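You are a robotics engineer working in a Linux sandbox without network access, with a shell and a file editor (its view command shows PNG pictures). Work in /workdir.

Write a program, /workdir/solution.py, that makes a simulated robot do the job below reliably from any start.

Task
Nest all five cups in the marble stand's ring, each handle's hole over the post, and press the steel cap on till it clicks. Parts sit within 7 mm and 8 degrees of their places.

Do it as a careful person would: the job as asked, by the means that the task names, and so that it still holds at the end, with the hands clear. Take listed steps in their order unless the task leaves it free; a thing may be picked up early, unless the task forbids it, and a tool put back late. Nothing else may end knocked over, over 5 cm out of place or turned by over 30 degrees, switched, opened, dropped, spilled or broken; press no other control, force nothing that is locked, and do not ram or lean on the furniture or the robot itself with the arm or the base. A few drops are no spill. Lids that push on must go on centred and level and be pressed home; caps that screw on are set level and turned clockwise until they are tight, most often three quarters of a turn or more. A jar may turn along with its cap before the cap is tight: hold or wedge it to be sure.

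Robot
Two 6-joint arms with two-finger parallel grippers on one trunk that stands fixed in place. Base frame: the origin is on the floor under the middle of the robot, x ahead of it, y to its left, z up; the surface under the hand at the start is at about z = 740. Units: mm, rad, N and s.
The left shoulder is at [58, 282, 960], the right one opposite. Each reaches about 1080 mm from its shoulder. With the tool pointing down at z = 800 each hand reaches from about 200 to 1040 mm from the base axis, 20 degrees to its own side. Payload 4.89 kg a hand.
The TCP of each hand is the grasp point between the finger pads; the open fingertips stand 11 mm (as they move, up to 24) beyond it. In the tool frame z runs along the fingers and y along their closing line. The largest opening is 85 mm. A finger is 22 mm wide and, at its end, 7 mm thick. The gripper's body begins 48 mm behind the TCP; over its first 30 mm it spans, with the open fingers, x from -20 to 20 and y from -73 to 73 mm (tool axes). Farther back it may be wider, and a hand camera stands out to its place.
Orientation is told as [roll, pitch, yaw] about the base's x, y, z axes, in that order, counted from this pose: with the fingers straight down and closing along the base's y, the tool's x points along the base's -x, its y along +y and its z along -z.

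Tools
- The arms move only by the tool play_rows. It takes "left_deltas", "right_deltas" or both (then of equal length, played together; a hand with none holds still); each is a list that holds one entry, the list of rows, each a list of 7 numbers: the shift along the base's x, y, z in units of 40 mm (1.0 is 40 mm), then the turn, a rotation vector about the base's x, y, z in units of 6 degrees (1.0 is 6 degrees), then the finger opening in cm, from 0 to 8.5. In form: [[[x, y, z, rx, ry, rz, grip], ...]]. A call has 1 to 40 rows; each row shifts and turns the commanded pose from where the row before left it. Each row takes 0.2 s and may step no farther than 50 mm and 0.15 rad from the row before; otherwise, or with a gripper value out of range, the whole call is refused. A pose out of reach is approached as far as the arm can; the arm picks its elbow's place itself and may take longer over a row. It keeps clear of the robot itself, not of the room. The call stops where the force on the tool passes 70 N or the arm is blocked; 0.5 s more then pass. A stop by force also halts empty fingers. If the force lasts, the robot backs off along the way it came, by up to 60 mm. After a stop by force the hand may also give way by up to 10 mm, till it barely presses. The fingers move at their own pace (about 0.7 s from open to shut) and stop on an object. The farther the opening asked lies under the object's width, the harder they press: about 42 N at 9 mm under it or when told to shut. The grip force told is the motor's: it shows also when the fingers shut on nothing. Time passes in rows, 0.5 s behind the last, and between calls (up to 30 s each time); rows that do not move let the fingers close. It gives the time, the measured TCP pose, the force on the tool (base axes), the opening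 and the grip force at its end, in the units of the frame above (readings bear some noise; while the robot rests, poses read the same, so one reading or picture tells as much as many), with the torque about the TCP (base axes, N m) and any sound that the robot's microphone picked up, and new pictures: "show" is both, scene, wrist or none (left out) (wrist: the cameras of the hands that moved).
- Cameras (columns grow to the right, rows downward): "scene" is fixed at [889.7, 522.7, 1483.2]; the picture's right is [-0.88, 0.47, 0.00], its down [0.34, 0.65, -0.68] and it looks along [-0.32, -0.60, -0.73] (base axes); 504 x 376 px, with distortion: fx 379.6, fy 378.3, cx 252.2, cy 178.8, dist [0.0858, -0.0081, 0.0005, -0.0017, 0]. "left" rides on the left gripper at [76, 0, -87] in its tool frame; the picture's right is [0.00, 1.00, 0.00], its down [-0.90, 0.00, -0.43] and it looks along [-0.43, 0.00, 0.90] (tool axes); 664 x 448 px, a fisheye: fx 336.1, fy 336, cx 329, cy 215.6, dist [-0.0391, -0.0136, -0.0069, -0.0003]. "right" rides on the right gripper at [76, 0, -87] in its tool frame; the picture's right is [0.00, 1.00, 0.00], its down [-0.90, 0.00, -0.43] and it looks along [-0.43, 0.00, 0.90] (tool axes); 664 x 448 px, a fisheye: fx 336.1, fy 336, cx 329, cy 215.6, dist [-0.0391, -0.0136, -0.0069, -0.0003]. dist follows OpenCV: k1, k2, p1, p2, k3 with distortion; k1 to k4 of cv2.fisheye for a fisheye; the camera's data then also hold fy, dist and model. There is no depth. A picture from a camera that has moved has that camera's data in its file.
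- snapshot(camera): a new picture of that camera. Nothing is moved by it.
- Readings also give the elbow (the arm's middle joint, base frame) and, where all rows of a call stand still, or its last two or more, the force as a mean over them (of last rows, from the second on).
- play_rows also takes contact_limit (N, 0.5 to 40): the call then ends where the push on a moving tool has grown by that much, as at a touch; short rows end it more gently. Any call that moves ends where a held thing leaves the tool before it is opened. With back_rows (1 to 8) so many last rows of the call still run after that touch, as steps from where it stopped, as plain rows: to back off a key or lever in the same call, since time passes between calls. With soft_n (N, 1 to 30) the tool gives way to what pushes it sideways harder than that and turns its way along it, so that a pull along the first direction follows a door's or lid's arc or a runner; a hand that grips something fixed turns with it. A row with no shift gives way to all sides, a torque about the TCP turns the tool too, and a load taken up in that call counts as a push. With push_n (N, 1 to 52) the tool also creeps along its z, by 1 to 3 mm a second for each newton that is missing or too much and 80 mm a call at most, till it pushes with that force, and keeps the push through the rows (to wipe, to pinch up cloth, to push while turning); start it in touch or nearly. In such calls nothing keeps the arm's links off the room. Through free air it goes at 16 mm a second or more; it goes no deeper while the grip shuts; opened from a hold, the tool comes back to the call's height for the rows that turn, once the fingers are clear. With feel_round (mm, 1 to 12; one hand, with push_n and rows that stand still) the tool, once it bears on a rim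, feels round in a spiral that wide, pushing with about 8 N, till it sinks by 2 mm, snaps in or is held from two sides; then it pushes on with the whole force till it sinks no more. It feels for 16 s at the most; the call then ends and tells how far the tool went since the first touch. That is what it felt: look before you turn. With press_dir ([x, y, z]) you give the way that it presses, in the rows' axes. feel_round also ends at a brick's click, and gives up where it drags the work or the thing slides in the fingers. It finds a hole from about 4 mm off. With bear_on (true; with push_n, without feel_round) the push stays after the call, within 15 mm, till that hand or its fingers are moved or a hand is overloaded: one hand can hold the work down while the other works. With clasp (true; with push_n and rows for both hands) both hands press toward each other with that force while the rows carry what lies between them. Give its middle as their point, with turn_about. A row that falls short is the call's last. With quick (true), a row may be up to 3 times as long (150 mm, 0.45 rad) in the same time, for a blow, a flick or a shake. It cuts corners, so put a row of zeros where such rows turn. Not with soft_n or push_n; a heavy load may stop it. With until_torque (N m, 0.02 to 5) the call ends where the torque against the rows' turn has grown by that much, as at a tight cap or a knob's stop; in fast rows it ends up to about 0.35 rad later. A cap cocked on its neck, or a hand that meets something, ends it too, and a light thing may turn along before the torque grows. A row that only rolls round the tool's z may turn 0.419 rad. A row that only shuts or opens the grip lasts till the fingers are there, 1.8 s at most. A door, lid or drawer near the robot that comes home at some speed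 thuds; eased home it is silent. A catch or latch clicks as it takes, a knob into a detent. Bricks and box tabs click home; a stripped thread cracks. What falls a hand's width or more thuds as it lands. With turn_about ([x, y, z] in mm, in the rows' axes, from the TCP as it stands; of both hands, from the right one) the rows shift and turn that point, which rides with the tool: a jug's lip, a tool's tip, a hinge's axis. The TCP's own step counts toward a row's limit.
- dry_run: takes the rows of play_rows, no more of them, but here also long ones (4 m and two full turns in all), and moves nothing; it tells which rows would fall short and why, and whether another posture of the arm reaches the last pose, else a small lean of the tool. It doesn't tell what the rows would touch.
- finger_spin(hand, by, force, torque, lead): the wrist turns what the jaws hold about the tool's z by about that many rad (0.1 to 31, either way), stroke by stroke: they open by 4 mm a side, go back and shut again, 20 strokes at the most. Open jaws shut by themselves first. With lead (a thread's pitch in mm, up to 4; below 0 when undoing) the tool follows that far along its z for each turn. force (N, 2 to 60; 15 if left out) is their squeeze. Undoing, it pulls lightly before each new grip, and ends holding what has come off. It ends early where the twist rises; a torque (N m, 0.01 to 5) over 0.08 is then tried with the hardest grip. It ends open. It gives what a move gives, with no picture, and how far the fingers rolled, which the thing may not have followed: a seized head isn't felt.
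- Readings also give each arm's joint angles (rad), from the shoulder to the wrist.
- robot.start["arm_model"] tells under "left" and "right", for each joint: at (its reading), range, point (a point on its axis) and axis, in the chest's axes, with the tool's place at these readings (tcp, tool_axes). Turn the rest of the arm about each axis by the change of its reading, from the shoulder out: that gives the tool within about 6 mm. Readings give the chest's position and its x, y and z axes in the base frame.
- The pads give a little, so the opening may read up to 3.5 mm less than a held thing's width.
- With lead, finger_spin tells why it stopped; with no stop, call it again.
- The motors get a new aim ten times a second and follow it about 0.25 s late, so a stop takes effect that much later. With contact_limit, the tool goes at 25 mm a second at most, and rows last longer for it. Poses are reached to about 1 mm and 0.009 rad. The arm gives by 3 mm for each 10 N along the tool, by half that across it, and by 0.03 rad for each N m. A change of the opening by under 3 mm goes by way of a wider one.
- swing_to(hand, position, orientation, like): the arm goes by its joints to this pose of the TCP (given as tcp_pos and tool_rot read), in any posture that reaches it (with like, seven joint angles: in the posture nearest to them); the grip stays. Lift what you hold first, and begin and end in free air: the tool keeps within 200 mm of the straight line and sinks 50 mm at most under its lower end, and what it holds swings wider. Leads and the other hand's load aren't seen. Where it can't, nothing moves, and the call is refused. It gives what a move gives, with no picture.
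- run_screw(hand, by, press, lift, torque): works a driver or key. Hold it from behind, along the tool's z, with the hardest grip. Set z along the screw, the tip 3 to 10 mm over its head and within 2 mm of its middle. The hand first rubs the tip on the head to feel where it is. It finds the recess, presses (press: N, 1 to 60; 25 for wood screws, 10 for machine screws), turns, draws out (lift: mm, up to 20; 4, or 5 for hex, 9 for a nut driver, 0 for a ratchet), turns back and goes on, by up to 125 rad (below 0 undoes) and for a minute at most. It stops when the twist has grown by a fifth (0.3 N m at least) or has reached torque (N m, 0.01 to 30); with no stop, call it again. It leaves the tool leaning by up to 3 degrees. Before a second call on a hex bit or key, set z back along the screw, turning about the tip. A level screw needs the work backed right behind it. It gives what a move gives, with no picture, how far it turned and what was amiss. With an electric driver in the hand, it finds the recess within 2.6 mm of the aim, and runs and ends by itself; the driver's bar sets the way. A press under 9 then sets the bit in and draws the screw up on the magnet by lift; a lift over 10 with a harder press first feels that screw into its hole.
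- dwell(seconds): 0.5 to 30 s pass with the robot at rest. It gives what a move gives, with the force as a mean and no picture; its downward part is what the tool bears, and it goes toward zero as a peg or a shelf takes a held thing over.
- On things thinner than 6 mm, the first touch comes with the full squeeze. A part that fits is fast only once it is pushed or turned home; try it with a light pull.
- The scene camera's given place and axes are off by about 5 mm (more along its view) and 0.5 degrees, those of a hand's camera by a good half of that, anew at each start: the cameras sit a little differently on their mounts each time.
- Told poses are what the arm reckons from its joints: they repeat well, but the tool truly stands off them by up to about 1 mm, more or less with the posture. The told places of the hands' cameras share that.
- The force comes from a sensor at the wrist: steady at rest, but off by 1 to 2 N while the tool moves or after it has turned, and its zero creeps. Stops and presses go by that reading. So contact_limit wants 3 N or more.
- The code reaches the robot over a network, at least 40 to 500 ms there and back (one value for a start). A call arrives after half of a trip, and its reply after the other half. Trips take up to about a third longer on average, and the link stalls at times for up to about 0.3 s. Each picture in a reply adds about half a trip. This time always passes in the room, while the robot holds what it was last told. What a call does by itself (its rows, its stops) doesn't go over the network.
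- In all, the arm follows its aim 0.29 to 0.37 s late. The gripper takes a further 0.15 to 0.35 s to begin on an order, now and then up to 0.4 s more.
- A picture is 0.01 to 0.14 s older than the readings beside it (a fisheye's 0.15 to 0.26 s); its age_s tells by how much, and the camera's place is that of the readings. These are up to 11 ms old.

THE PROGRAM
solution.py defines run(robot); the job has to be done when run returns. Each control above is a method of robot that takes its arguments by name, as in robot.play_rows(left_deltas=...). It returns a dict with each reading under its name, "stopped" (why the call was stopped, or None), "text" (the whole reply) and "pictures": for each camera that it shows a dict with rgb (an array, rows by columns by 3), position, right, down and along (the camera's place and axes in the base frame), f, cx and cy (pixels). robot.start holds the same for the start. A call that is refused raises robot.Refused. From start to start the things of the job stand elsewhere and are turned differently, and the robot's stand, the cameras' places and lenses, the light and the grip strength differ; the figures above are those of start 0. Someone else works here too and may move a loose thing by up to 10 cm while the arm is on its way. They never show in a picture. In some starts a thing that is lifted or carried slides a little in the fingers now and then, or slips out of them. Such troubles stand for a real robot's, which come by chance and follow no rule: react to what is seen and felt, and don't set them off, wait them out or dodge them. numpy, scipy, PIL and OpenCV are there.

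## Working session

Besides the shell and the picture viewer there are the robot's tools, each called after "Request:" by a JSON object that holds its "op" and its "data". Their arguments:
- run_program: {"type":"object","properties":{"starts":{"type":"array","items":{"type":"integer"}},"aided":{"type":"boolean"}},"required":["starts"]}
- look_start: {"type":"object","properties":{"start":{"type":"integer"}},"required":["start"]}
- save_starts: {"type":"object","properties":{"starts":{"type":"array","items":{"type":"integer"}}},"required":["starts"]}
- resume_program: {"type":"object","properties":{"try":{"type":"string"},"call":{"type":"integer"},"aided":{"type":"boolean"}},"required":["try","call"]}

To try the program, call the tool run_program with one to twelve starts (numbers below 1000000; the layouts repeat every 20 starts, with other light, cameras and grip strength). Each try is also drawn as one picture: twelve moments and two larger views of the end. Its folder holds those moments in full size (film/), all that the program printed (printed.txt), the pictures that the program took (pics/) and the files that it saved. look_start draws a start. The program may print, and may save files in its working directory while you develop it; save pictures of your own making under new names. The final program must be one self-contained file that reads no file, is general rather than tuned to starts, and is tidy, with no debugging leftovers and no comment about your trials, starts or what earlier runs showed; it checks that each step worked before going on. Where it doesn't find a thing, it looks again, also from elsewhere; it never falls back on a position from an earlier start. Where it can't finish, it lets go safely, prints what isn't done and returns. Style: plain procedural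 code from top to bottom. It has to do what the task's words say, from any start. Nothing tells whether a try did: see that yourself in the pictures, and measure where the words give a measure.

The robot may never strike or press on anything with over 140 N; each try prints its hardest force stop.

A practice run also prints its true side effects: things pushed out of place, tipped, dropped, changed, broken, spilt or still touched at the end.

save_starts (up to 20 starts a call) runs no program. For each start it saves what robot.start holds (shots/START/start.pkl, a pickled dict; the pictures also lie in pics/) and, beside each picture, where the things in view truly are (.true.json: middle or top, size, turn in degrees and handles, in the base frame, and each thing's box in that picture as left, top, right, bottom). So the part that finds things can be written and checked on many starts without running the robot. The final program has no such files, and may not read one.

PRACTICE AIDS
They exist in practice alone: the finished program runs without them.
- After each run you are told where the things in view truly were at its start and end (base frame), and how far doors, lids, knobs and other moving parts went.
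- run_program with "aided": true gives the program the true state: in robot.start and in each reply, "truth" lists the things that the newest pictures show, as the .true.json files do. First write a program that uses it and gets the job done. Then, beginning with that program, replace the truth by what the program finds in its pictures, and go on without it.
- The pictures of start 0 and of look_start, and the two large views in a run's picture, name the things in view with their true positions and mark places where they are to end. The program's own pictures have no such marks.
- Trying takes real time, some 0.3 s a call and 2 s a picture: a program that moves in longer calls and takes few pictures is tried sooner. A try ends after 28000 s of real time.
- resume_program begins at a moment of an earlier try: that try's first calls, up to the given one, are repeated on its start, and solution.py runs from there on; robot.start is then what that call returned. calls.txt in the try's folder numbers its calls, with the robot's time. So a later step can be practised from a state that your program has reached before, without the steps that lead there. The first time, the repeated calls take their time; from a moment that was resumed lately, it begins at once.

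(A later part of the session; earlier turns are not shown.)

```bash
cd /workdir; cat src/f_plan.py src/g_job.py
```

```text
# ---------------------------------------------------------------- planning

def effort(hand, poses, points, heights, floor=TABLE, spare=0):
    """How hard tool poses are to take and to leave: near 0 if easy, infinite if impossible."""
    stretch, roll, _, forearm = arm(hand, poses)
    stretch = np.maximum(stretch, arm(hand, pose(LIFT * Z) @ poses)[0])
    across, lean = -SIDE[hand] * poses[..., 1, 3], np.pi - tilt(poses)
    able = (stretch < FULL_STRETCH + spare) & (abs(roll) < FULL_ROLL + spare / 100) & (across < 300) & (lean < 1)
    able &= (forearm[..., 2] > TABLE + 165) & (poses[..., 0, 3] - 242 * poses[..., 0, 2] > 260)
    cost = 2.5 * lean ** 2 + 2 * ramp(stretch, 750, FULL_STRETCH) + ramp(abs(roll), 2.6, FULL_ROLL) + 2 * ramp(across, 0, 300)
    swept = carry(poses[able], np.vstack([points, points - HOVER * Z]))
    sunk = heights[cells(swept)] + 3 - swept[..., 2]
    low = swept[..., 2] - floor
    cost[able] += (6 * ramp(sunk.max(1), 0, 6) + 0.1 * (sunk > 0).sum(1) + np.where(low.min(1) < 1, np.inf, 0)
                   + 2 * ramp(low[:, :len(points)][:, points[:, 2] < -30].min(1), 20, 0)
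                   + np.maximum(0, swept[..., 0].max(1) - now.wall) / 6)
    return np.where(able, cost, np.inf)


def grasp_family(name, point, turns, size, opening, depth, cost, seats=False, aside=0.0):
    """Tool poses in a part's frame that pinch it at a point, that deep in the fingers, and touch it nowhere else."""
    pitches = np.radians(np.arange(-180, 180, 7.5))
    poses = np.array([turn @ pose(point, pitch * Y) @ HAND_DOWN @ pose((aside, 0, depth - tip_reach(size)))
                      for turn in turns for pitch in pitches])
    x, y, z = np.moveaxis(carry(inv(poses), SHAPES[name]["edges"][:, 0]), -1, 0)
    finger = (abs(x) < 11.5) & (z < tip_reach(size)) & (abs(y) > size / 2 + (4 if size < 10 else 2)) & (abs(y) < opening / 2 + 14)
    palm = z < -44 - 0.6 * np.maximum(0, abs(x) - 22)
    poses = poses[~(finger | palm).any(1)]
    seats = seats & (np.pi - tilt(poses) < (0.4 if name == "cap" else 0.53)) & (poses[:, 1, 1] > 0.99)
    return SimpleNamespace(poses=poses, size=size, opening=opening, cost=cost, seats=seats)


def grasp_families(name):
    """All the ways to hold a part. Only some of them serve to put it on the stand."""
    if name == "cap":
        return [grasp_family(name, (0, 0, z), spins(2), 2 * r, 45, depth, cost + abs(aside) / 5, cost == 0, aside)
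                for z, r, depth, cost in ((-6, HEAD_R, 10, 0), (-6, HEAD_R, 6.5, 1), (-19, NECK_R, 6.5, 1))
                for aside in (0, -5, 5)]
    r = CUPS[name]
    families = [grasp_family(name, (0, 0, 0), pose(PINCH) @ spins(2), HANDLE_WIDE, 36, 8.5, 0, True)]
    if 2 * r < FULL_OPEN - 4:
        families.append(grasp_family(name, (0, 0, -27), spins(24), 2 * r, min(FULL_OPEN, 2 * r + 24), 11, 1.5 if r < 35 else 4))
    if r > 30:
        turns = [turn @ pose((0, r - WALL / 2, -6)) @ flip for turn in spins(24) for flip in spins(2)]
        families.append(grasp_family(name, (0, 0, 0), turns, WALL, 28, 9, 2))
    return families


def free_places(name, lying):
    """Poses of a part, lying that way with any heading, at the clearest spots on the table, and their costs."""
    heights = height_map(name)
    room = CELL * cv2.distanceTransform((heights == 0).astype(np.uint8), cv2.DIST_L2, 5)
    spots = shifts(np.arange(420, 780, 20), np.arange(-240, 250, 20))
    at = cells(spots[:, :3, 3])
    cost = 4 * ramp(room[at], 130, 40) + 3 * ramp(now.pattern[at], 0.08, 0.2) + norm(spots[:, :2, 3] - (580, 0), axis=1) / 200
    spots = best_few("cap", spots, -cost, 4, 90)
    poses = (spots[:, None] @ spins(12) @ lying).reshape(-1, 4, 4)
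    at = cells(carry(poses, SHAPES[name]["middle"][None])[:, 0])
    blocked = heights[cells(carry(poses, SHAPES[name]["edges"][:, 0]))].any(1)
    return poses, 2 * ramp(room[at], 130, 40) + 3 * ramp(now.pattern[at], 0.08, 0.2) + 20 * blocked


def seat(name):
    """Where a part belongs. A cup is turned about the post a little toward the cup that it goes into."""
    if name == "cap":
        return now.place["stand"] @ pose((HOLE_X, 0, CAP_SEAT))
    return now.place["stand"] @ pose((CUP_HEIGHT + FLOOR * list(CUPS).index(name)) * Z)


def seating_effort(name, hand, grasps, points):
    """For each grasp: the effort of seating the part with it, and the part's best pose for that."""
    seats = seat(name) @ (spins(24) if name == "cap" else spins(1))
    tools = seats[:, None] @ grasps
    cost = effort(hand, tools, points, height_map("stand", name, *now.seated))
    if name == "cap":
        cost += 3 * ramp(tools[..., :3, 0] @ now.place["stand"][:3, 0], -0.3, 0.5)
    return cost.min(0), seats[cost.argmin(0)]


def plan(name):
    """The easiest way to take a part to the stand or, failing that, to lay it down in a handier way."""
    T, heights, options = now.place[name], height_map(name), []
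    floor = carry(T, SHAPES[name]["edges"][:, 0])[:, 2].min()
    alike = spins(1)
    if name == "cap":
        alike = pose(turn=np.arctan2(T[2, 1], T[2, 0]) * Z) @ spins(24)
    ways = lies(name)
    ways = [(ways[0], 4)] + [(way, 11) for way in ways if 1 < tilt(way) < 2]
    ways.append((resting(name, pose(-middle(name, T)) @ T), 18))
    places = [free_places(name, way) for way, _ in ways]
    targets = np.concatenate([poses for poses, _ in places])
    extra = np.concatenate([cost + more for (_, cost), (_, more) in zip(places, ways)]) + now.chance.uniform(0, 0.5, len(targets))
    upright, onward = places[0][0], []
    picks = []
    for hand in SIDE:
        for family in grasp_families(name):
            points = hand_points(family.opening, family.size)
            cost = effort(hand, T @ alike[:, None] @ family.poses, points, heights, floor) + family.cost
            picks.append((hand, family, points, cost.min(0), T @ alike[cost.argmin(0)]))
            if family.seats.any():
                grasps = family.poses[family.seats]
                seating, seats = seating_effort(name, hand, grasps, points)
                onward.append((effort(hand, upright[:, None] @ grasps, points, heights) + seating).min(1))
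                options += [(c, hand, family, G, at, target, True) for c, G, at, target
                            in zip(cost.min(0)[family.seats] + seating, grasps, picks[-1][4][family.seats], seats)]
    extra[:len(upright)] += np.min(onward, 0)
    extra[len(upright):] += np.min(onward)
    for hand, family, points, cost, at in picks:
        for k in np.flatnonzero(cost + extra.min() < min(option[0] for option in options)):
            total = cost[k] + extra + effort(hand, targets @ family.poses[k], points, heights, TABLE - 4)
            options.append((total.min(), hand, family, family.poses[k], at[k], targets[total.argmin()], False))
    cost, hand, family, grasp, at, target, seats = min(options, key=lambda option: option[0])
    if cost == np.inf:
        raise Setback("there is no way to take it")
    return SimpleNamespace(hand=hand, size=family.size, opening=family.opening, grasp=grasp, at=at, target=target, seats=seats, cost=cost)


# ---------------------------------------------------------------- locating the parts

SURE = {"stand": 0.4, "cap": 0.5, **{name: 0.48 for name in CUPS}}  # the score that a part needs from close by


def survey(side, level):
    """Views of the whole work area from both hands. The first ones also calibrate the cameras."""
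    views = []
    for hand in (now.hand, *(other for other in SIDE if other != now.hand)):
        shots = []
        for x in (420, 630, 840):
            travel(hand, pose((x, side * SIDE[hand], level)) @ HAND_DOWN, FULL_OPEN)
            shots.append(shoot(hand))
        if hand not in now.mount:
            pictures = [shot[0] for shot in shots]
            now.mount[hand], now.grey[hand] = calibrate(pictures), grey_of(pictures)
        views += [develop(hand, *shot) for shot in shots]
    return views


def sightings(name, views, half_width):
    """The likeliest poses of a part in a survey, the best first."""
    found = search(name, views, (260, 1060, -half_width, half_width), around(name))
    if name == "cap":
        found = sorted(((score * alone(T, views), T) for score, T in found), key=lambda match: -match[0])
    return [T for score, T in found[:4] if score > 0.7 * found[0][0]]


def alone(T, views):
    """Near 1 for a small thing on plain ground, and less amid a busy pattern or clutter."""
    busy = []
    for view in views:
        q = carry(inv(view["eye"]), T[:3, 3])
        pixel = project(view["lens"], q)[None, None]
        if norm(q) < SIGHT and sample(view["open"], pixel) > 0.5:
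            busy.append(sample(blur(norm(view["grain"], axis=2), 20 * view["lens"]["f"] / norm(q)), pixel))
    return 1 - 0.6 * ramp(np.mean(busy or 1), 0.4, 0.6)


def map_table(views):
    """Maps of where other things stand, as the views disagree there, and of the edges in the table's pattern."""
    grid = np.dstack([*(np.indices(MAP_SIZE) + 0.5) * CELL + CORNER[:, None, None], np.full(MAP_SIZE, TABLE + 2)])
    details, weights = [], []
    for view in views:
        shown, q = view["open"].copy(), carry(inv(view["eye"]), grid)
        for name, T in now.place.items():
            outline = project(view["lens"], carry(inv(view["eye"]) @ T, SHAPES[name]["edges"][:, 0]))
            cv2.fillConvexPoly(shown, cv2.convexHull(outline.astype(np.int32)), 0)
        pixels, far = project(view["lens"], q), norm(q, axis=2)
        weight = sample(cv2.erode(shown, np.ones((13, 13))), pixels) * (far < 600) * (300 / far) ** 4
        tone = sample(blur(view["tones"], 1.5), pixels)
        details.append(tone - blur(tone * weight[..., None], 6) / (blur(weight, 6)[..., None] + 1e-6))
        weights.append(weight)
    details, weights = np.array(details), np.array(weights)
    total = weights.sum(0) + 1e-6
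    mean = (details * weights[..., None]).sum(0) / total[..., None]
    spread = (((details - mean) ** 2).sum(3) * weights).sum(0) / (total - (weights ** 2).sum(0) / total + 1e-3)
    return (blur(spread, 2) > 0.17 ** 2) * (TABLE + 95), np.sqrt(blur(((details ** 2).sum(3) * weights).sum(0) / total, 5))


def around(name):
    """The seated cups, which may hide some of the named part."""
    return [(SHAPES[cup], now.place[cup]) for cup in now.seated if name not in (cup, "stand")]


def inspect(name, place):
    """Close views of a place from different sides."""
    far = {"stand": 130, "cap": 75}.get(name, 105)
    leans = shifts([0], [0], [0], (-0.25, 0, 0.25), (-0.3, 0, 0.3))
    stations = (pose(place) @ spins(18)[:, None, None] @ leans[:, None] @ HAND_DOWN @ shifts([15], [0], (-far, -far - 45))).reshape(-1, 4, 4)
    heights, views = height_map(), []
    cost = {hand: effort(hand, stations, hand_points(FULL_OPEN), heights) + norm(stations[:, :3, 3] - place, axis=1) / 30
            for hand in SIDE}
    sides = unit(carry(stations, now.mount[now.hand][None, :3, 3])[:, 0] - place)
    for _ in range(3 if name == "cap" else 2):
        total = {hand: cost[hand] + 0.4 * abs(arm(hand, stations)[1] - arm(hand, tool_pose(hand))[1]) for hand in SIDE}
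        hand = min(SIDE, key=lambda hand: total[hand].min() + (hand != now.hand))
        k = np.argmin(total[hand])
        if cost[hand][k] == np.inf:
            break
        travel(hand, stations[k], FULL_OPEN)
        views.append(look(hand))
        for hand in SIDE:
            cost[hand] += 4 * np.exp(-((sides - sides[k]) ** 2).sum(1) / 0.3)
    return views


def match_near(name, guess, views):
    """The best match of a part at the guess or else round it, lying in any way."""
    x, y, _ = middle(name, guess)
    found = [judge(name, guess, views, around(name))]
    if found[0][0] < SURE[name] + 0.12 or name == "cap":
        found += search(name, views, (x - 140, x + 140, y - 140, y + 140), around(name))
    return max(found, key=lambda match: match[0])


def locate(name):
    """Measure a part's pose from close by, where it was last or else wherever a new survey finds it."""
    guesses = [now.place[name]] if name in now.place else []
    for again in (None, (220, 1030, 560), (380, 1000, 720), (90, 980, 720)):
        if again:
            guesses = sightings(name, survey(*again[:2]), again[2])
        for guess in guesses:
            for _ in range(3):
                views = inspect(name, middle(name, guess))
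                score, T = match_near(name, guess, views) if views else (0, guess)
                aimed, guess = norm(middle(name, T) - middle(name, guess)) < 35, T
                if aimed and score > SURE[name]:
                    now.place[name] = T
                    return views
                if aimed or score < 0.6 * SURE[name]:
                    break
    raise LookupError(f"the {name} is nowhere to be seen")


def follow(name, views, others=()):
    """Refine a part's pose by the views; the last of them has to show it where it was."""
    others = [*around(name), *others]
    slack = (3, 3, 1, 0.005, 0.005, 0.03) if name == "stand" else (2, 2, 2, 0.05, 0.05, 0.05)
    old, pivot = now.place[name], SHAPES[name]["middle"]
    score, T = fit(SHAPES[name], old, views[-1:], slack, others=others, pivot=pivot)
    if score < 0.6 * SURE[name] or apart(name, T, old) > 6:
        return False
    now.place[name] = fit(SHAPES[name], old, views, slack, (2, 1.2, 0.8), others, pivot, T)[1]
    if name == "stand":
        now.place.update({cup: now.place[name] @ at for cup, at in now.seated.items()})
    return True


def locate_stand():
    follow("stand", locate("stand"))


# ---------------------------------------------------------------- handling the parts

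def back_off(hand, opening):
    now.load = None
    set_grip(hand, opening)
    move(hand, [tool_pose(hand) @ pose(-HOVER * Z)], 20)


def pick(name, way, views):
    """Take the part as planned and lift it."""
    hand, now.place[name] = way.hand, way.at
    travel(hand, way.at @ way.grasp @ pose(-HOVER * Z), way.opening)
    views = [*views, look(hand)]
    if not follow(name, views):
        raise Setback("it is no longer where it was")
    touched = play(hand, [now.place[name] @ way.grasp], 5, contact_limit=5)
    if touched or not follow(name, [*views, look(hand)]):
        back_off(hand, way.opening)
        raise Setback("the fingers met something" if touched else "it has moved")
    play(hand, [now.place[name] @ way.grasp], 5, contact_limit=5)
    set_grip(hand, 0)
    if not max(1.5, way.size - 4) < width(hand) < way.size + 7:
        back_off(hand, way.opening)
        raise Setback("the fingers did not close on it")
    now.load = SimpleNamespace(name=name, pose=inv(tool_pose(hand)) @ now.place[name], width=width(hand), opening=way.opening)
    move(hand, [pose(LIFT * Z) @ tool_pose(hand)], 15)


def set_down(target=None):
    """Lay the held part on the table: at the target, or else as it hangs at the handiest free place."""
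    hand, load = now.hand, now.load
    if target is None:
        hanging = tool_pose(hand) @ load.pose
        move(hand, [pose(max(0, TABLE + 125 - hanging[2, 3]) * Z) @ tool_pose(hand)], 15)
        ways = lies(load.name)[0], resting(load.name, pose(-middle(load.name, hanging)) @ hanging)
        targets, cost = (np.concatenate(both) for both in zip(*(free_places(load.name, way) for way in ways)))
        cost += 4 * tilt(targets) + effort(hand, targets @ inv(load.pose), hand_points(load.opening, load.width), height_map(load.name), TABLE - 10)
        target = targets[np.argmin(cost)]
    travel(hand, pose(45 * Z) @ target @ inv(load.pose))
    play(hand, [pose(-10 * Z) @ target @ inv(load.pose)], 3, contact_limit=4)
    now.place[load.name] = resting(load.name, tool_pose(hand) @ load.pose)
    back_off(hand, load.opening)


def check_hold(view):
    """Measure how the held part lies in the fingers, as it may slide there."""
    load, tool = now.load, tool_pose(now.hand)
    shape, T = SHAPES[load.name], tool @ load.pose
    slack, pivot = ((2, 0.3, 2, 0.02, 0.1, 0.01), -6 * Z) if load.name == "cap" else ((3, 0.5, 3, 0.05, 0.1, 0.02), PINCH)
    slid = T @ pose(pivot) @ shifts(np.arange(-8, 9, 2), [0], np.arange(-12, 5, 2), [0], np.arange(-1, 0.5, 0.03)) @ pose(-pivot)
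    guesses = [T, *best_few(load.name, slid, rate(shape, slid, [view], 1), 3, 5)]
    found = [fit(shape, guess, [view], slack, pivot=pivot) for guess in guesses]
    score, T = max(found, key=lambda match: match[0] + 0.05 * (match is found[0]))
    if score < 0.35:
        raise Setback("it does not lie in the fingers as it should")
    load.pose = inv(tool) @ T
    return T


def misfit(name, T):
    """How far a cup's hole or the cap is beside the post, how far its middle is beside its seat, and how far above."""
    off = inv(seat(name)) @ T
    if name == "cap":
        return norm(carry(off, -CAP_HEIGHT * Z)[:2]), norm(off[:2, 3]), off[2, 3]
    hole = carry(off, HOLE_X * X)
    return norm(hole[:2] - (HOLE_X, 0)), norm(off[:2, 3]), max(hole[2], off[2, 3])


def bring_over_seat(name, target):
    """Carry the held part beside the stand and make sure of both; gives the view from there."""
    hand, load = now.hand, now.load
    stops = np.array([pose(LIFT * Z + side * now.place["stand"][:3, 1]) @ target @ inv(load.pose)
                      for side in ((0,) if name == "cap" else (-125, 125))])
    cost = effort(hand, pose(-LIFT * Z) @ stops, hand_points(load.width), height_map(name, "stand", *now.seated))
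    travel(hand, stops[np.argmin(np.minimum(cost, 99) + norm(stops[:, :3, 3] - tool_pose(hand)[:3, 3], axis=1) / 150)])
    view = look(hand)
    if not follow("stand", [view], [(SHAPES[name], check_hold(view))]):
        now.sure_of_stand = False
        raise Setback("the stand is no longer where it was")
    return view


def nest(name, target):
    """Lower the held cup into the ring or the cup before it, with its hole over the post."""
    hand, load = now.hand, now.load
    bring_over_seat(name, target)
    lean = 0.5 * list(now.seated.values())[-1][1, 3] / HOLE_X if now.seated else 0
    for nudge in ((0, 0), (0, 0), (1.2, 0), (-1.2, 0), (0, 1.2), (0, -1.2)):
        aim = seat(name) @ pose((HOLE_X + nudge[0], nudge[1], 0), -lean * Z) @ pose(-HOLE_X * X)
        tool_at = lambda height: pose(height * Z) @ aim @ inv(load.pose)
        post_top = POST_HEIGHT + 3 - (inv(now.place["stand"]) @ aim)[2, 3]
        if effort(hand, tool_at(0)[None], hand_points(load.width), 0 * now.clutter, spare=9) == np.inf or tilt(load.pose) < 2.5:
            raise Setback("it has turned too far in the fingers")
        move(hand, [tool_at(LIFT)], 25)
        check_hold(look(hand))
        settle(hand, tool_at(LIFT))
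        if not play(hand, [tool_at(post_top + 4)], 4, contact_limit=4):
            check_hold(look(hand))
            settle(hand, tool_at(post_top + 4))
            play(hand, [tool_at(-2)], 2, contact_limit=4)
        beside_post, beside_seat, above = misfit(name, check_hold(look(hand)))
        if beside_post < 3 and beside_seat < 6 and above < post_top - 6:
            now.place[name] = seat(name)
            return back_off(hand, 30)
        move(hand, [pose((LIFT - above) * Z) @ tool_pose(hand)], 10)
    raise Setback("it does not go in")


def put_cap_on(target):
    """Set the held cap on the post and push it on as far as the fingers' hold allows."""
    hand, load = now.hand, now.load
    spin = inv(seat("cap")) @ target
    bring_over_seat("cap", target)
    tool_at = lambda height: pose(height * Z) @ seat("cap") @ spin @ inv(load.pose)
    post_top = POST_HEIGHT + CAP_HEIGHT - CAP_SEAT
    settle(hand, tool_at(post_top + 8))
    check_hold(look(hand))
    settle(hand, tool_at(post_top + 4))
    play(hand, [tool_at(0)], 1.5, contact_limit=4)
    play(hand, [tool_pose(hand)] * 4, push_n=10, feel_round=4, press_dir=[0, 0, -1])
    listen()
    beside_post, _, above = misfit("cap", check_hold(look(hand)))
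    if above > post_top - 2 or beside_post > 4:
        raise Setback("it does not go onto the post")
    now.place["cap"] = pose(above * Z) @ seat("cap")
    back_off(hand, 45)


def listen():
    now.clicked |= any(line.startswith("heard") and ("snap" in line or "click" in line) for line in now.reply["text"].splitlines())


def press_cap():
    """Press the cap home with the tips of the shut fingers."""
    top = pose(seat("cap")[:2, 3].tolist() + [now.place["cap"][2, 3]])
    tools = np.array([top @ spin @ pose(turn=pitch * Y) @ HAND_DOWN @ pose((9 * np.sign(pitch), 0, -tip_reach(0)))
                      for spin in spins(12) for pitch in (0, -0.15, 0.15, -0.3, 0.3)])
    cost = {hand: effort(hand, tools, hand_points(0), height_map("cap")) for hand in SIDE}
    hand = min(SIDE, key=lambda hand: cost[hand].min() + (hand != now.hand))
    tool = tools[np.argmin(cost[hand])]
    travel(hand, pose(25 * Z) @ tool, 0)
    play(hand, [pose(-6 * Z) @ tool], 3, contact_limit=4)
    for force in (20, 35, 50):
        if not now.clicked:
            play(hand, [tool_pose(hand)] * 6, push_n=force, press_dir=[0, 0, -1])
            listen()
    move(hand, [pose(40 * Z) @ tool], 15)


def stow(name):
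    """Bring a part to its seat, going on after setbacks; tells whether it is there."""
    for _ in range(20):
        try:
            if now.load:
                set_down()
            if not now.sure_of_stand:
                locate_stand()
                now.sure_of_stand = True
            views = locate(name)
            if norm((now.place[name] - seat(name))[:3, 3]) < 30 and not follow("stand", views):
                locate_stand()
            beside_post, beside_seat, above = misfit(name, now.place[name])
            if beside_post < 3.5 and beside_seat < 5.5 and abs(above) < 3.5 and (name != "cap" or now.clicked):
                return True
            if name == "cap" and beside_post < 3.5 and beside_seat < 5.5 and abs(above) < 14:
                press_cap()
                continue
            way = plan(name)
            pick(name, way, views)
            if not way.seats:
                set_down(way.target)
            elif name == "cap":
                put_cap_on(way.target)
            else:
                nest(name, way.target)
        except (Setback, now.robot.Refused) as trouble:
            print(f"{name}: {trouble}")
    return False


def run(robot):
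    vars(now).update(robot=robot, reply=robot.start, hand="right", grip=dict.fromkeys(SIDE, FULL_OPEN), load=None,
                     mount={}, grey={}, place={}, seated={}, clutter=np.zeros(MAP_SIZE), wall=900.0,
                     sure_of_stand=False, clicked=False, chance=np.random.default_rng(0))
    SHAPES["stand"], to_do = stand_shape(), [*CUPS, "cap"]
    try:
        travel("left", parking("left"))
        views = survey(220, 1030)
        for name in SHAPES:
            for T in sightings(name, views, 520)[:1]:
                now.place[name] = T
                now.wall = max(now.wall, carry(T, SHAPES[name]["edges"][:, 0])[:, 0].max() + 50)
        now.clutter, now.pattern = map_table(views)
        while to_do and stow(to_do[0]):
            name = to_do.pop(0)
            if name in CUPS:
                now.seated[name] = inv(now.place["stand"]) @ now.place[name]
                SHAPES["stand"] = stand_shape(filled=True)
    except (Setback, LookupError, robot.Refused) as trouble:
        print(trouble)
    for _ in range(3):
        try:
            if now.load:
                set_down()
            travel(now.hand, parking(now.hand), FULL_OPEN)
            break
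        except (Setback, robot.Refused) as trouble:
            print(trouble)
    print("Not done: " + ", ".join(to_do) if to_do else "The five cups are nested and the cap has clicked home.")
```

```bash
cd /workdir; cat src/a_base.py src/b_shapes.py src/c_vision.py
```

```text
"""Nest five measuring cups on the marble stand and press the steel cap onto its post."""
from types import SimpleNamespace

import cv2
import numpy as np
from scipy.spatial.transform import Rotation

# Lengths are in mm and angles in rad. A pose is a 4x4 matrix.
TABLE = 740.0
X, Y, Z = np.eye(3)
SIDE = {"left": 1, "right": -1}

# A cup's frame is in the middle of its rim, with x along the handle and z out of the cup.
CUPS = {"black": 45.5, "blue": 40.0, "purple": 33.0, "pink": 24.5, "white": 18.0}  # outer radii, largest first
CUP_HEIGHT, WALL, FLOOR, HANDLE_WIDE, HOLE_X = 46.0, 3.0, 4.0, 14.0, 85.8
PINCH = np.array([60.0, 0.0, -1.5])  # where the fingers hold a handle by its edges
# The stand's frame is in the middle of its ring, on top of the slab, with x toward the post.
SLAB_THICK, POST_HEIGHT = 18.0, 77.0
# The cap's frame is in the middle of its top, with z out of the top.
CAP_HEIGHT, HEAD_R, NECK_R, CAP_SEAT = 24.0, 11.6, 8.5, 90.0


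# ---------------------------------------------------------------- geometry

def pose(place=(0, 0, 0), turn=(0, 0, 0)):
    """The pose at a place, turned by a rotation vector."""
    T = np.eye(4)
    T[:3, :3] = Rotation.from_rotvec(turn).as_matrix()
    T[:3, 3] = place
    return T


def rotvec(T):
    return Rotation.from_matrix(T[:3, :3]).as_rotvec()


def carry(T, points):
    """Points of a frame, as seen from the frame that its pose is given in; T may be many poses."""
    return np.asarray(points, float) @ T[..., :3, :3].swapaxes(-1, -2) + (T[..., None, :3, 3] if T.ndim > 2 else T[:3, 3])


def spins(count):
    """Turns about z, evenly spread over the circle."""
    return np.array([pose(turn=2 * np.pi * k / count * Z) for k in range(count)])


def unit(v):
    return v / (np.linalg.norm(v, axis=-1, keepdims=True) + 1e-9)


def wrap(angle):
    return (angle + np.pi) % (2 * np.pi) - np.pi


def heading(T):
    return np.arctan2(T[1, 0], T[0, 0])


def tilt(T):
    return np.arccos(np.clip(T[..., 2, 2], -1, 1))


def tip_reach(opening):
    """How far the fingertips stand beyond the TCP."""
    return np.sqrt(57.15 ** 2 - (opening / 2 - 5) ** 2) - 32


inv, norm = np.linalg.inv, np.linalg.norm


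# ---------------------------------------------------------------- shapes
# A shape holds edges (point, tangent, the normals of the two faces that meet there), which of them
# show as creases and not only against the background, cylinders, and the walls and discs that hide things.

def circle(radius, spacing, x=0.0):
    n = max(12, int(2 * np.pi * radius / spacing))
    a = (np.arange(n) + 0.5) * 2 * np.pi / n
    return np.stack([x + radius * np.cos(a), radius * np.sin(a)], 1)


def border(xy, z, face_a, face_b):
    """Edges along an anticlockwise outline. A face is given by its normal as (outward, upward)."""
    along = unit(np.gradient(np.c_[xy, 0 * xy[:, 0]], axis=0))
    out = np.cross(along, Z)
    return np.stack([np.c_[xy, z + 0 * xy[:, 0]], along] + [o * out + u * Z for o, u in (face_a, face_b)], 1)


def resample(xy, spacing):
    run = np.r_[0, np.cumsum(norm(np.diff(xy, axis=0), axis=1))]
    at = np.arange(spacing / 2, run[-1], spacing)
    return np.stack([np.interp(at, run, xy[:, 0]), np.interp(at, run, xy[:, 1])], 1)


def make_shape(creases, outlines, skin=(), middle=(0, 0, 0), cylinders=(), walls=(), discs=(), split=None):
    edges = np.concatenate(creases + outlines).astype(np.float32)
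    return dict(edges=edges, crease=np.arange(len(edges)) < sum(map(len, creases)), skin=np.array(skin, np.float32),
                middle=np.array(middle, float), cylinders=cylinders, walls=walls, discs=discs, split=split)


def cup_shape(r):
    spacing = 2 + r / 15
    rim = circle(r - 0.3, spacing)
    rim = rim[(rim[:, 0] < 0) | (abs(rim[:, 1]) > HANDLE_WIDE / 2 + 1)]
    a = np.linspace(-1.9, 0, 12)
    half = np.vstack([[[r + 1, -6.9], [70, -6.9]], np.c_[85.6 + 10.3 * np.cos(a), 10.3 * np.sin(a)]])
    handle, hole = resample(np.vstack([half, half[-2::-1] * [1, -1]]), 2.5), circle(4.9, 2, 85.6)
    creases = [border(rim, 0, UP, OUT), border(circle(r - WALL, spacing), 0, UP, IN),
               border(circle(r - 3.3, 2 * spacing), FLOOR + 0.2 - CUP_HEIGHT, UP, UP)]
    outlines = [border(circle(r - 0.6, spacing), 1.3 - CUP_HEIGHT, DOWN, OUT),
                border(handle, -0.2, UP, OUT), border(handle, -2.2, DOWN, OUT),
                border(hole, -0.2, UP, IN), border(hole, -2.2, DOWN, IN)]
    skin = [(*p, z) for z in (-6, -40) for p in circle(r - 6, 99)[::2]] + [(x, 0, -1) for x in (r + 2, 77, 93)]
    return make_shape(creases, outlines, skin, (0, 0, -CUP_HEIGHT / 2), [(0, r - 0.4, 3 - CUP_HEIGHT, -3)],
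                      [(r - WALL / 2, -CUP_HEIGHT, 0)], [(r - WALL / 2, FLOOR / 2 - CUP_HEIGHT)], r + 2)


def stand_shape(filled=False):
    a = np.linspace(0, np.pi / 2, 8)
    corners = [np.c_[28 + 64.8 * sx + 20 * np.cos(a + k * np.pi / 2), 35.85 * sy + 20 * np.sin(a + k * np.pi / 2)]
               for k, (sx, sy) in enumerate(((1, 1), (-1, 1), (-1, -1), (1, -1)))]
    slab = resample(np.vstack(corners + [corners[0][:1]]), 5)
    creases = [border(slab, -0.7, UP, OUT), border(circle(52.1, 5), 3.9, UP, OUT), border(circle(48.5, 5), 3.9, UP, IN)]
    outlines = [border(slab, 2 - SLAB_THICK, DOWN, OUT), border(circle(3, 1.5, HOLE_X), POST_HEIGHT - 0.8, UP, OUT)]
    post = [(HOLE_X, 3.45, z, z + 21) for z in (3, 27, 51)]
    skin = [(x, y, 0) for x in ((65, 80, 95) if filled else (-35, 0, 35, 65, 95)) for y in (-35, -25, 25, 35)]
    cups = ([(46, 0, CUP_HEIGHT + 2)], [(46, CUP_HEIGHT)]) if filled else ()
    return make_shape(creases, outlines, skin, (28, 0, 0), post, *cups)


def cap_shape():
    bevel, head = (0.7, 0.7), circle(HEAD_R, 2)
    outlines = [border(circle(9.3, 2), 0, UP, bevel), border(head, -2.6, bevel, OUT), border(head, -9.5, DOWN, OUT),
                border(circle(NECK_R, 2), -CAP_HEIGHT, DOWN, OUT)]
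    skin = [(0, 0, -2)] + [(*p, -2) for p in circle(5, 99)[::3]]
    return make_shape([], outlines, skin, (0, 0, -8), [(0, HEAD_R, -9.5, -2.6), (0, NECK_R, 1 - CAP_HEIGHT, -11)],
                      [(HEAD_R - 0.6, -9, -3), (NECK_R - 1, 1 - CAP_HEIGHT, -3)], [(HEAD_R - 0.6, -5)])


def gripper_shape():
    """Straight edges of the open gripper that its camera sees against the room, in the tool's frame."""
    lines = np.array([[(-11, 42.65, 7), (-11, 42.6, -22)], [(5, 42.6, 11.45), (-7, 42.6, 11.4)],
                      [(11, 48.3, 7.95), (11, 43, 7.85)], [(16.75, 30.95, -46.85), (16.75, 23.2, -55.95)],
                      [(17.3, 38.85, -55.75), (17.3, 32.3, -63.4)], [(12.05, 73.25, -43), (12.05, 70.75, -62.45)],
                      [(10.45, 14.25, -48.27), (10.45, 8.25, -48.27)], [(10.45, 6.1, -48.75), (10.45, 1.15, -50.1)]])
    return make_shape([np.stack([np.linspace(a, b, 10), *(np.tile(v, (10, 1)) for v in (unit(b - a), -Z, -Z))], 1)
                       for a, b in np.vstack([lines, lines * [1, -1, 1]])], [])


UP, DOWN, OUT, IN = (0, 1), (0, -1), (1, 0), (-1, 0)
SHAPES = {"stand": stand_shape(), "cap": cap_shape(), **{name: cup_shape(r) for name, r in CUPS.items()}}


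def hidden(shape, points, eye):
    """Which points the shape's walls and discs hide from the eye; all is in the shape's frame."""
    (x, y, z), (dx, dy, dz) = np.moveaxis(points, -1, 0), np.moveaxis(eye - points, -1, 0)
    hide = np.zeros(x.shape, bool)
    a, b = dx * dx + dy * dy + 1e-6, x * dx + y * dy
    for r, low, high in shape["walls"]:
        square = b * b - a * (x * x + y * y - r * r)
        root = np.sqrt(abs(square))
        for t in ((-b - root) / a, (-b + root) / a):
            hide |= (square > 0) & (t > 0) & (abs(z + t * dz - (low + high) / 2) < (high - low) / 2)
    for r, level in shape["discs"]:
        t = (level - z) / (dz + 1e-6)
        hide |= (t > 0) & ((x + t * dx) ** 2 + (y + t * dy) ** 2 < r * r)
    return hide


def contour(shape, eyes, stride=1):
    """Points and tangents of the shape's edges, and which of them show, for each eye in the shape's frame."""
    edges, eyes = shape["edges"][::stride], eyes.astype(np.float32)
    facing = sum((eyes @ edges[:, k].T > (edges[:, 0] * edges[:, k]).sum(1)).astype(int) for k in (2, 3))
    shows = [(facing == 1) | (facing == 2) & shape["crease"][::stride]]
    points, tangents = ([np.broadcast_to(edges[:, k], (len(eyes), len(edges), 3))] for k in (0, 1))
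    for x, r, low, high in shape["cylinders"]:
        far = np.hypot(eyes[:, 0] - x, eyes[:, 1])[:, None]
        z = np.repeat(np.linspace(low, high, max(2, int((high - low) / 3 / stride))), 2)
        a = np.arctan2(eyes[:, 1], eyes[:, 0] - x)[:, None] + np.arccos(np.minimum(1, r / far)) * (-1) ** np.arange(len(z))
        points.append(np.stack([x + r * np.cos(a), r * np.sin(a), z + 0 * a], -1))
        tangents.append(np.broadcast_to(Z, points[-1].shape))
        shows.append((far > r + 10) | np.zeros(a.shape, bool))
    points, tangents = (np.concatenate(v, 1, dtype=np.float32) for v in (points, tangents))
    return points, tangents, np.concatenate(shows, 1) & ~hidden(shape, points, eyes[:, None])


# ---------------------------------------------------------------- pictures

SIGHT = 520.0  # a camera is trusted up to this distance
HUES = {"blue": 2.05, "purple": 1.03, "pink": 0.36}


def camera_pose(picture):
    T = np.eye(4)
    T[:3, :3] = Rotation.from_matrix(np.c_[picture["right"], picture["down"], picture["along"]]).as_matrix()
    T[:3, 3] = picture["position"]
    return T


def project(lens, q):
    """Pixels of points that are given in a fisheye camera's frame."""
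    r = np.hypot(q[..., 0], q[..., 1]) + 1e-6
    t = np.minimum(np.arctan2(r, q[..., 2]), 1.3)
    k, t2 = [float(v) for v in lens["dist"]], t * t
    d = t * (1 + t2 * (k[0] + t2 * (k[1] + t2 * (k[2] + t2 * k[3])))) / r
    return np.stack([q[..., 0] * d * lens["f"] + lens["cx"], q[..., 1] * d * lens["fy"] + lens["cy"]], -1)


def sample(image, pixels, how=cv2.INTER_LINEAR):
    return cv2.remap(image, pixels.astype(np.float32), None, how)


def blur(image, sigma):
    return cv2.GaussianBlur(image, (0, 0), sigma)


def gripper_mask(lens, mount, opening):
    """Where in its picture a hand's camera sees the room, and not the gripper or the lens's rim."""
    v, u = np.indices(lens["rgb"].shape[:2])
    mask = (np.hypot(u - lens["cx"], v - lens["cy"]) < 340).astype(np.uint8)
    if opening is not None:
        y, z = opening / 2, tip_reach(opening)
        parts = [[(11, y, z), (11, y + 7, z), (7, y + 13, z - 13), (11, y, z - 38), (11, y + 14, z - 38)],
                 [(20, y + 2, z - 37), (20, y + 26, z - 42), (20, y + 33, z - 55), (20, 75, -80), (20, 6, -80)],
                 [(11, 0, -47), (11, 15, -47), (30, 25, -66), (38, 25, -80), (38, 0, -80)]]
        for part in parts:
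            for side in (1, -1):
                corners = np.vstack([np.array(part) * [x, side, 1] for x in (1, -1)])
                hull = cv2.convexHull(project(lens, carry(inv(mount), corners)).round().astype(np.int32))
                cv2.fillConvexPoly(mask, hull, 0)
    return cv2.erode(mask, np.ones((5, 5)), borderValue=0).astype(np.float32)


def tones(rgb):
    """Redness, blueness and brightness, on a logarithmic scale."""
    r, g, b = np.moveaxis(np.log(rgb + np.float32(10)), -1, 0)
    return np.stack([r - g, b - g, (r + g + b) / 3], -1)


def grey_of(pictures):
    """The tones that grey has in a camera, judged from the wooden table top."""
    t = np.vstack([tones(p["rgb"][:250:3, 60:-60:3]).reshape(-1, 3) for p in pictures])
    warm = t[:, 0] - t[:, 1]
    wood = t[(warm > np.percentile(warm, 60)) & (t[:, 2] > np.percentile(t[:, 2], 30))]
    return (np.median(wood, 0) + [-0.16, 0.31, 0]).astype(np.float32)


def ramp(x, zero, one):
    return np.clip((x - zero) / (one - zero), 0, 1)


def colour_map(view, name):
    """How well each pixel has the colour of the named part, from 0 to 1."""
    red, blue, bright = np.moveaxis(view["tones"], -1, 0)
    strength = np.hypot(red, blue)
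    if name in HUES:
        return ramp(strength, 0.1, 0.22) * ramp(abs(wrap(np.arctan2(blue, red) - HUES[name])), 0.5, 0.3)
    if name == "black":
        return ramp(strength, 0.4, 0.25) * ramp(bright, -0.3, -0.7)
    return ramp(strength, 0.26, 0.14) * (ramp(bright, -0.5, -0.2) if name == "stand" else ramp(bright, -1.3, -0.8))


def make_view(picture, eye, mount, opening, grey=0):
    """A picture with its camera's pose, and the maps that shapes are matched against."""
    rgb = blur(picture["rgb"].astype(np.float32), 0.6)
    gx, gy = cv2.Scharr(rgb, -1, 1, 0) / 32, cv2.Scharr(rgb, -1, 0, 1) / 32
    faint = (1.5 + 0.03 * blur(rgb.mean(2), 3)) ** 2
    xx, xy, yy = ((a * b).sum(2) for a, b in ((gx, gx), (gx, gy), (gy, gy)))
    grain = np.dstack([xx - yy, 2 * xy]) / (xx + yy + 2 * faint)[..., None]
    return dict(lens=picture, eye=eye, tones=tones(rgb) - grey, gx=gx, gy=gy, faint=faint, grain=grain,
                open=gripper_mask(picture, mount, opening))


def edge_marks(view, pixels, normals, reach):
    """Offsets and strengths (0 to 1) of the picture's edges along the normals through the pixels."""
    steps = np.arange(-reach, reach + 0.1, 0.5)
    at = pixels[:, None] + steps[:, None] * normals[:, None]
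    gx, gy = (sample(view[g], at, cv2.INTER_CUBIC) for g in ("gx", "gy"))
    nx, ny = normals[:, None, :1], normals[:, None, 1:]
    across, along = ((gx * nx + gy * ny) ** 2).sum(2), ((gx * ny - gy * nx) ** 2).sum(2)
    before, here, after = across[:, :-2], across[:, 1:-1], across[:, 2:]
    peak = (here > before) & (here >= after)
    offsets = steps[1:-1] + peak * 0.25 * (before - after) / np.minimum(before - 2 * here + after, -1e-6)
    return offsets, peak * (across / (across + 6 * along + sample(view["faint"], at) + 0.1))[:, 1:-1]


def groups(shape, points):
    """Body and handle count as two groups of edges, and a match has to meet both."""
    handle = points[..., 0] > (shape["split"] or -np.inf)
    return np.stack([handle, ~handle if shape["split"] else handle])


def edge_rows(shape, T, view, others, pivot, reach):
    """For the edges that the view shows: how their pixels move with the pose, and the marks near them."""
    to_camera = inv(view["eye"]) @ T
    points, tangents, shows = (v[0] for v in contour(shape, inv(to_camera)[None, :3, 3]))
    pixel = lambda p: project(view["lens"], carry(to_camera, p))
    for other, at in others:
        shows &= ~hidden(other, carry(inv(at) @ T, points), carry(inv(at), view["eye"][:3, 3]))
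    shows &= sample(view["open"], pixel(points)[None])[0] > 0.99
    if shows.sum() < 8:
        return None
    points, tangents = points[shows], tangents[shows]
    pixels = pixel(points)
    normals = unit(pixel(points + 0.1 * tangents) - pixels)[:, ::-1] * [1, -1]
    push = np.stack([((pixel(points + 0.1 * axis) - pixels) * normals).sum(1) * 10 for axis in (X, Y, Z)], 1)
    return (np.c_[push, np.cross(points - pivot, push)], *edge_marks(view, pixels, normals, reach), points, pixels, normals)


def fit(shape, guess, views, slack, blurs=(4, 2.5, 1.5, 1, 0.7), others=(), pivot=(0, 0, 0), start=None):
    """The share of the shape's edges that can be laid on the pictures' edges near the guess, and the pose for it.

    slack tells how far the guess may be off along and about the shape's axes, turning about the pivot."""
    slack, about = np.array(slack, float), pose(pivot)
    T, score = guess if start is None else start, 0.0
    for sigma in blurs:
        rows = [r for r in (edge_rows(shape, T, v, others, pivot, 2 + np.ceil(2.5 * sigma)) for v in views) if r]
        if not rows:
            return 0.0, T
        J, offsets, strengths, points = (np.concatenate([r[k] for r in rows]) for k in range(4))
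        off = inv(guess @ about) @ T @ about
        J, step = J * slack, np.zeros(6)
        for _ in range(4):
            weights = strengths * np.exp(-0.5 * ((offsets - (J @ step)[:, None]) / sigma) ** 2)
            total = weights.sum(1)
            trusted = J.T * (total / (total + 0.2) / (1 + sigma) ** 2)
            aim = (weights * offsets).sum(1) / (total + 1e-9)
            step = np.linalg.solve(trusted @ J + np.eye(6), trusted @ aim - np.r_[off[:3, 3], rotvec(off)] / slack)
        T = T @ about @ pose(*(step * slack).reshape(2, 3)) @ inv(about)
        member = groups(shape, points)
        score = np.sqrt(np.prod(member @ weights.max(1) / (member.sum(1) + 3)))
    return score, T


def rate(shape, poses, views, tolerance, colour=None, stride=3):
    """A quick measure, for many poses at once, of how well the shape matches the views within tolerance (mm)."""
    (met, count), (painted, spots) = np.zeros((2, 2, len(poses))), np.zeros((2, len(poses)))
    for view in views:
        M = (inv(view["eye"]) @ poses).astype(np.float32)
        middles = M[:, :3, :3] @ shape["middle"] + M[:, :3, 3]
        far = norm(middles, axis=1)
        near = np.flatnonzero((far < SIGHT) & (middles[:, 2] > 0.5 * far))
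        if not len(near):
            continue
        sigma = tolerance * view["lens"]["f"] / np.median(far[near])
        maps = np.dstack([blur(view["grain"], sigma) * np.hypot(1, 0.9 * sigma), view["open"]])
        paint = colour and colour_map(view, colour)
        for part in np.array_split(near, len(near) // 500 + 1):
            turn, place, weight = M[part, :3, :3].transpose(0, 2, 1), M[part, None, :3, 3], (300 / far[part]) ** 2
            points, tangents, shows = contour(shape, -(place @ M[part, :3, :3])[:, 0], stride)
            q = points @ turn + place
            pixels = project(view["lens"], q)
            tx, ty = np.moveaxis(project(view["lens"], q + tangents @ turn) - pixels, -1, 0)
            a, b, clear = np.moveaxis(sample(maps, pixels), -1, 0)
            agree = (a * (ty * ty - tx * tx) - 2 * b * tx * ty) / (tx * tx + ty * ty + 1e-9)
            member = groups(shape, points) & shows
            met[:, part] += weight * (member * (np.minimum(agree, 1) * clear)).sum(2)
            count[:, part] += weight * (member * (0.2 + 0.8 * clear)).sum(2)
            if colour:
                pixels = project(view["lens"], shape["skin"] @ turn + place)
                clear = sample(view["open"], pixels)
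                painted[part] += weight * (sample(paint, pixels) * clear).sum(1)
                spots[part] += weight * clear.sum(1)
    return np.sqrt(np.maximum(met / (count + 1), 0.01).prod(0)) * (painted / (spots + 0.1) if colour else 1)


def shifts(*spans):
    """All combinations of shifts along x, y, z and turns about x, y, z, as poses."""
    grid = np.stack(np.meshgrid(*spans, *[[0]] * (6 - len(spans)), indexing="ij"), -1).reshape(-1, 6)
    poses = np.tile(np.eye(4), (len(grid), 1, 1))
    poses[:, :3, 3], poses[:, :3, :3] = grid[:, :3], Rotation.from_rotvec(grid[:, 3:]).as_matrix()
    return poses


def calibrate(pictures):
    """The camera's true pose in the tool's frame, from where its pictures show the open fingers."""
    shape, steps = gripper_shape(), np.arange(-11, 11.5)
    given = camera_pose(dict(right=Y, down=(-0.9028, 0, -0.43), along=(-0.43, 0, 0.9028), position=(76.2, 0, -86.7)))
    views, tried = [make_view(picture, given, given, None) for picture in pictures], shifts(steps, steps, steps)
    _, T = fit(shape, pose(), views, (3, 3, 3, 0.005, 0.005, 0.005), (3, 2, 1.5, 1, 0.7, 0.7), pivot=given[:3, 3],
               start=tried[np.argmax(rate(shape, tried, views, 0.7))])
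    return inv(T) @ given
```

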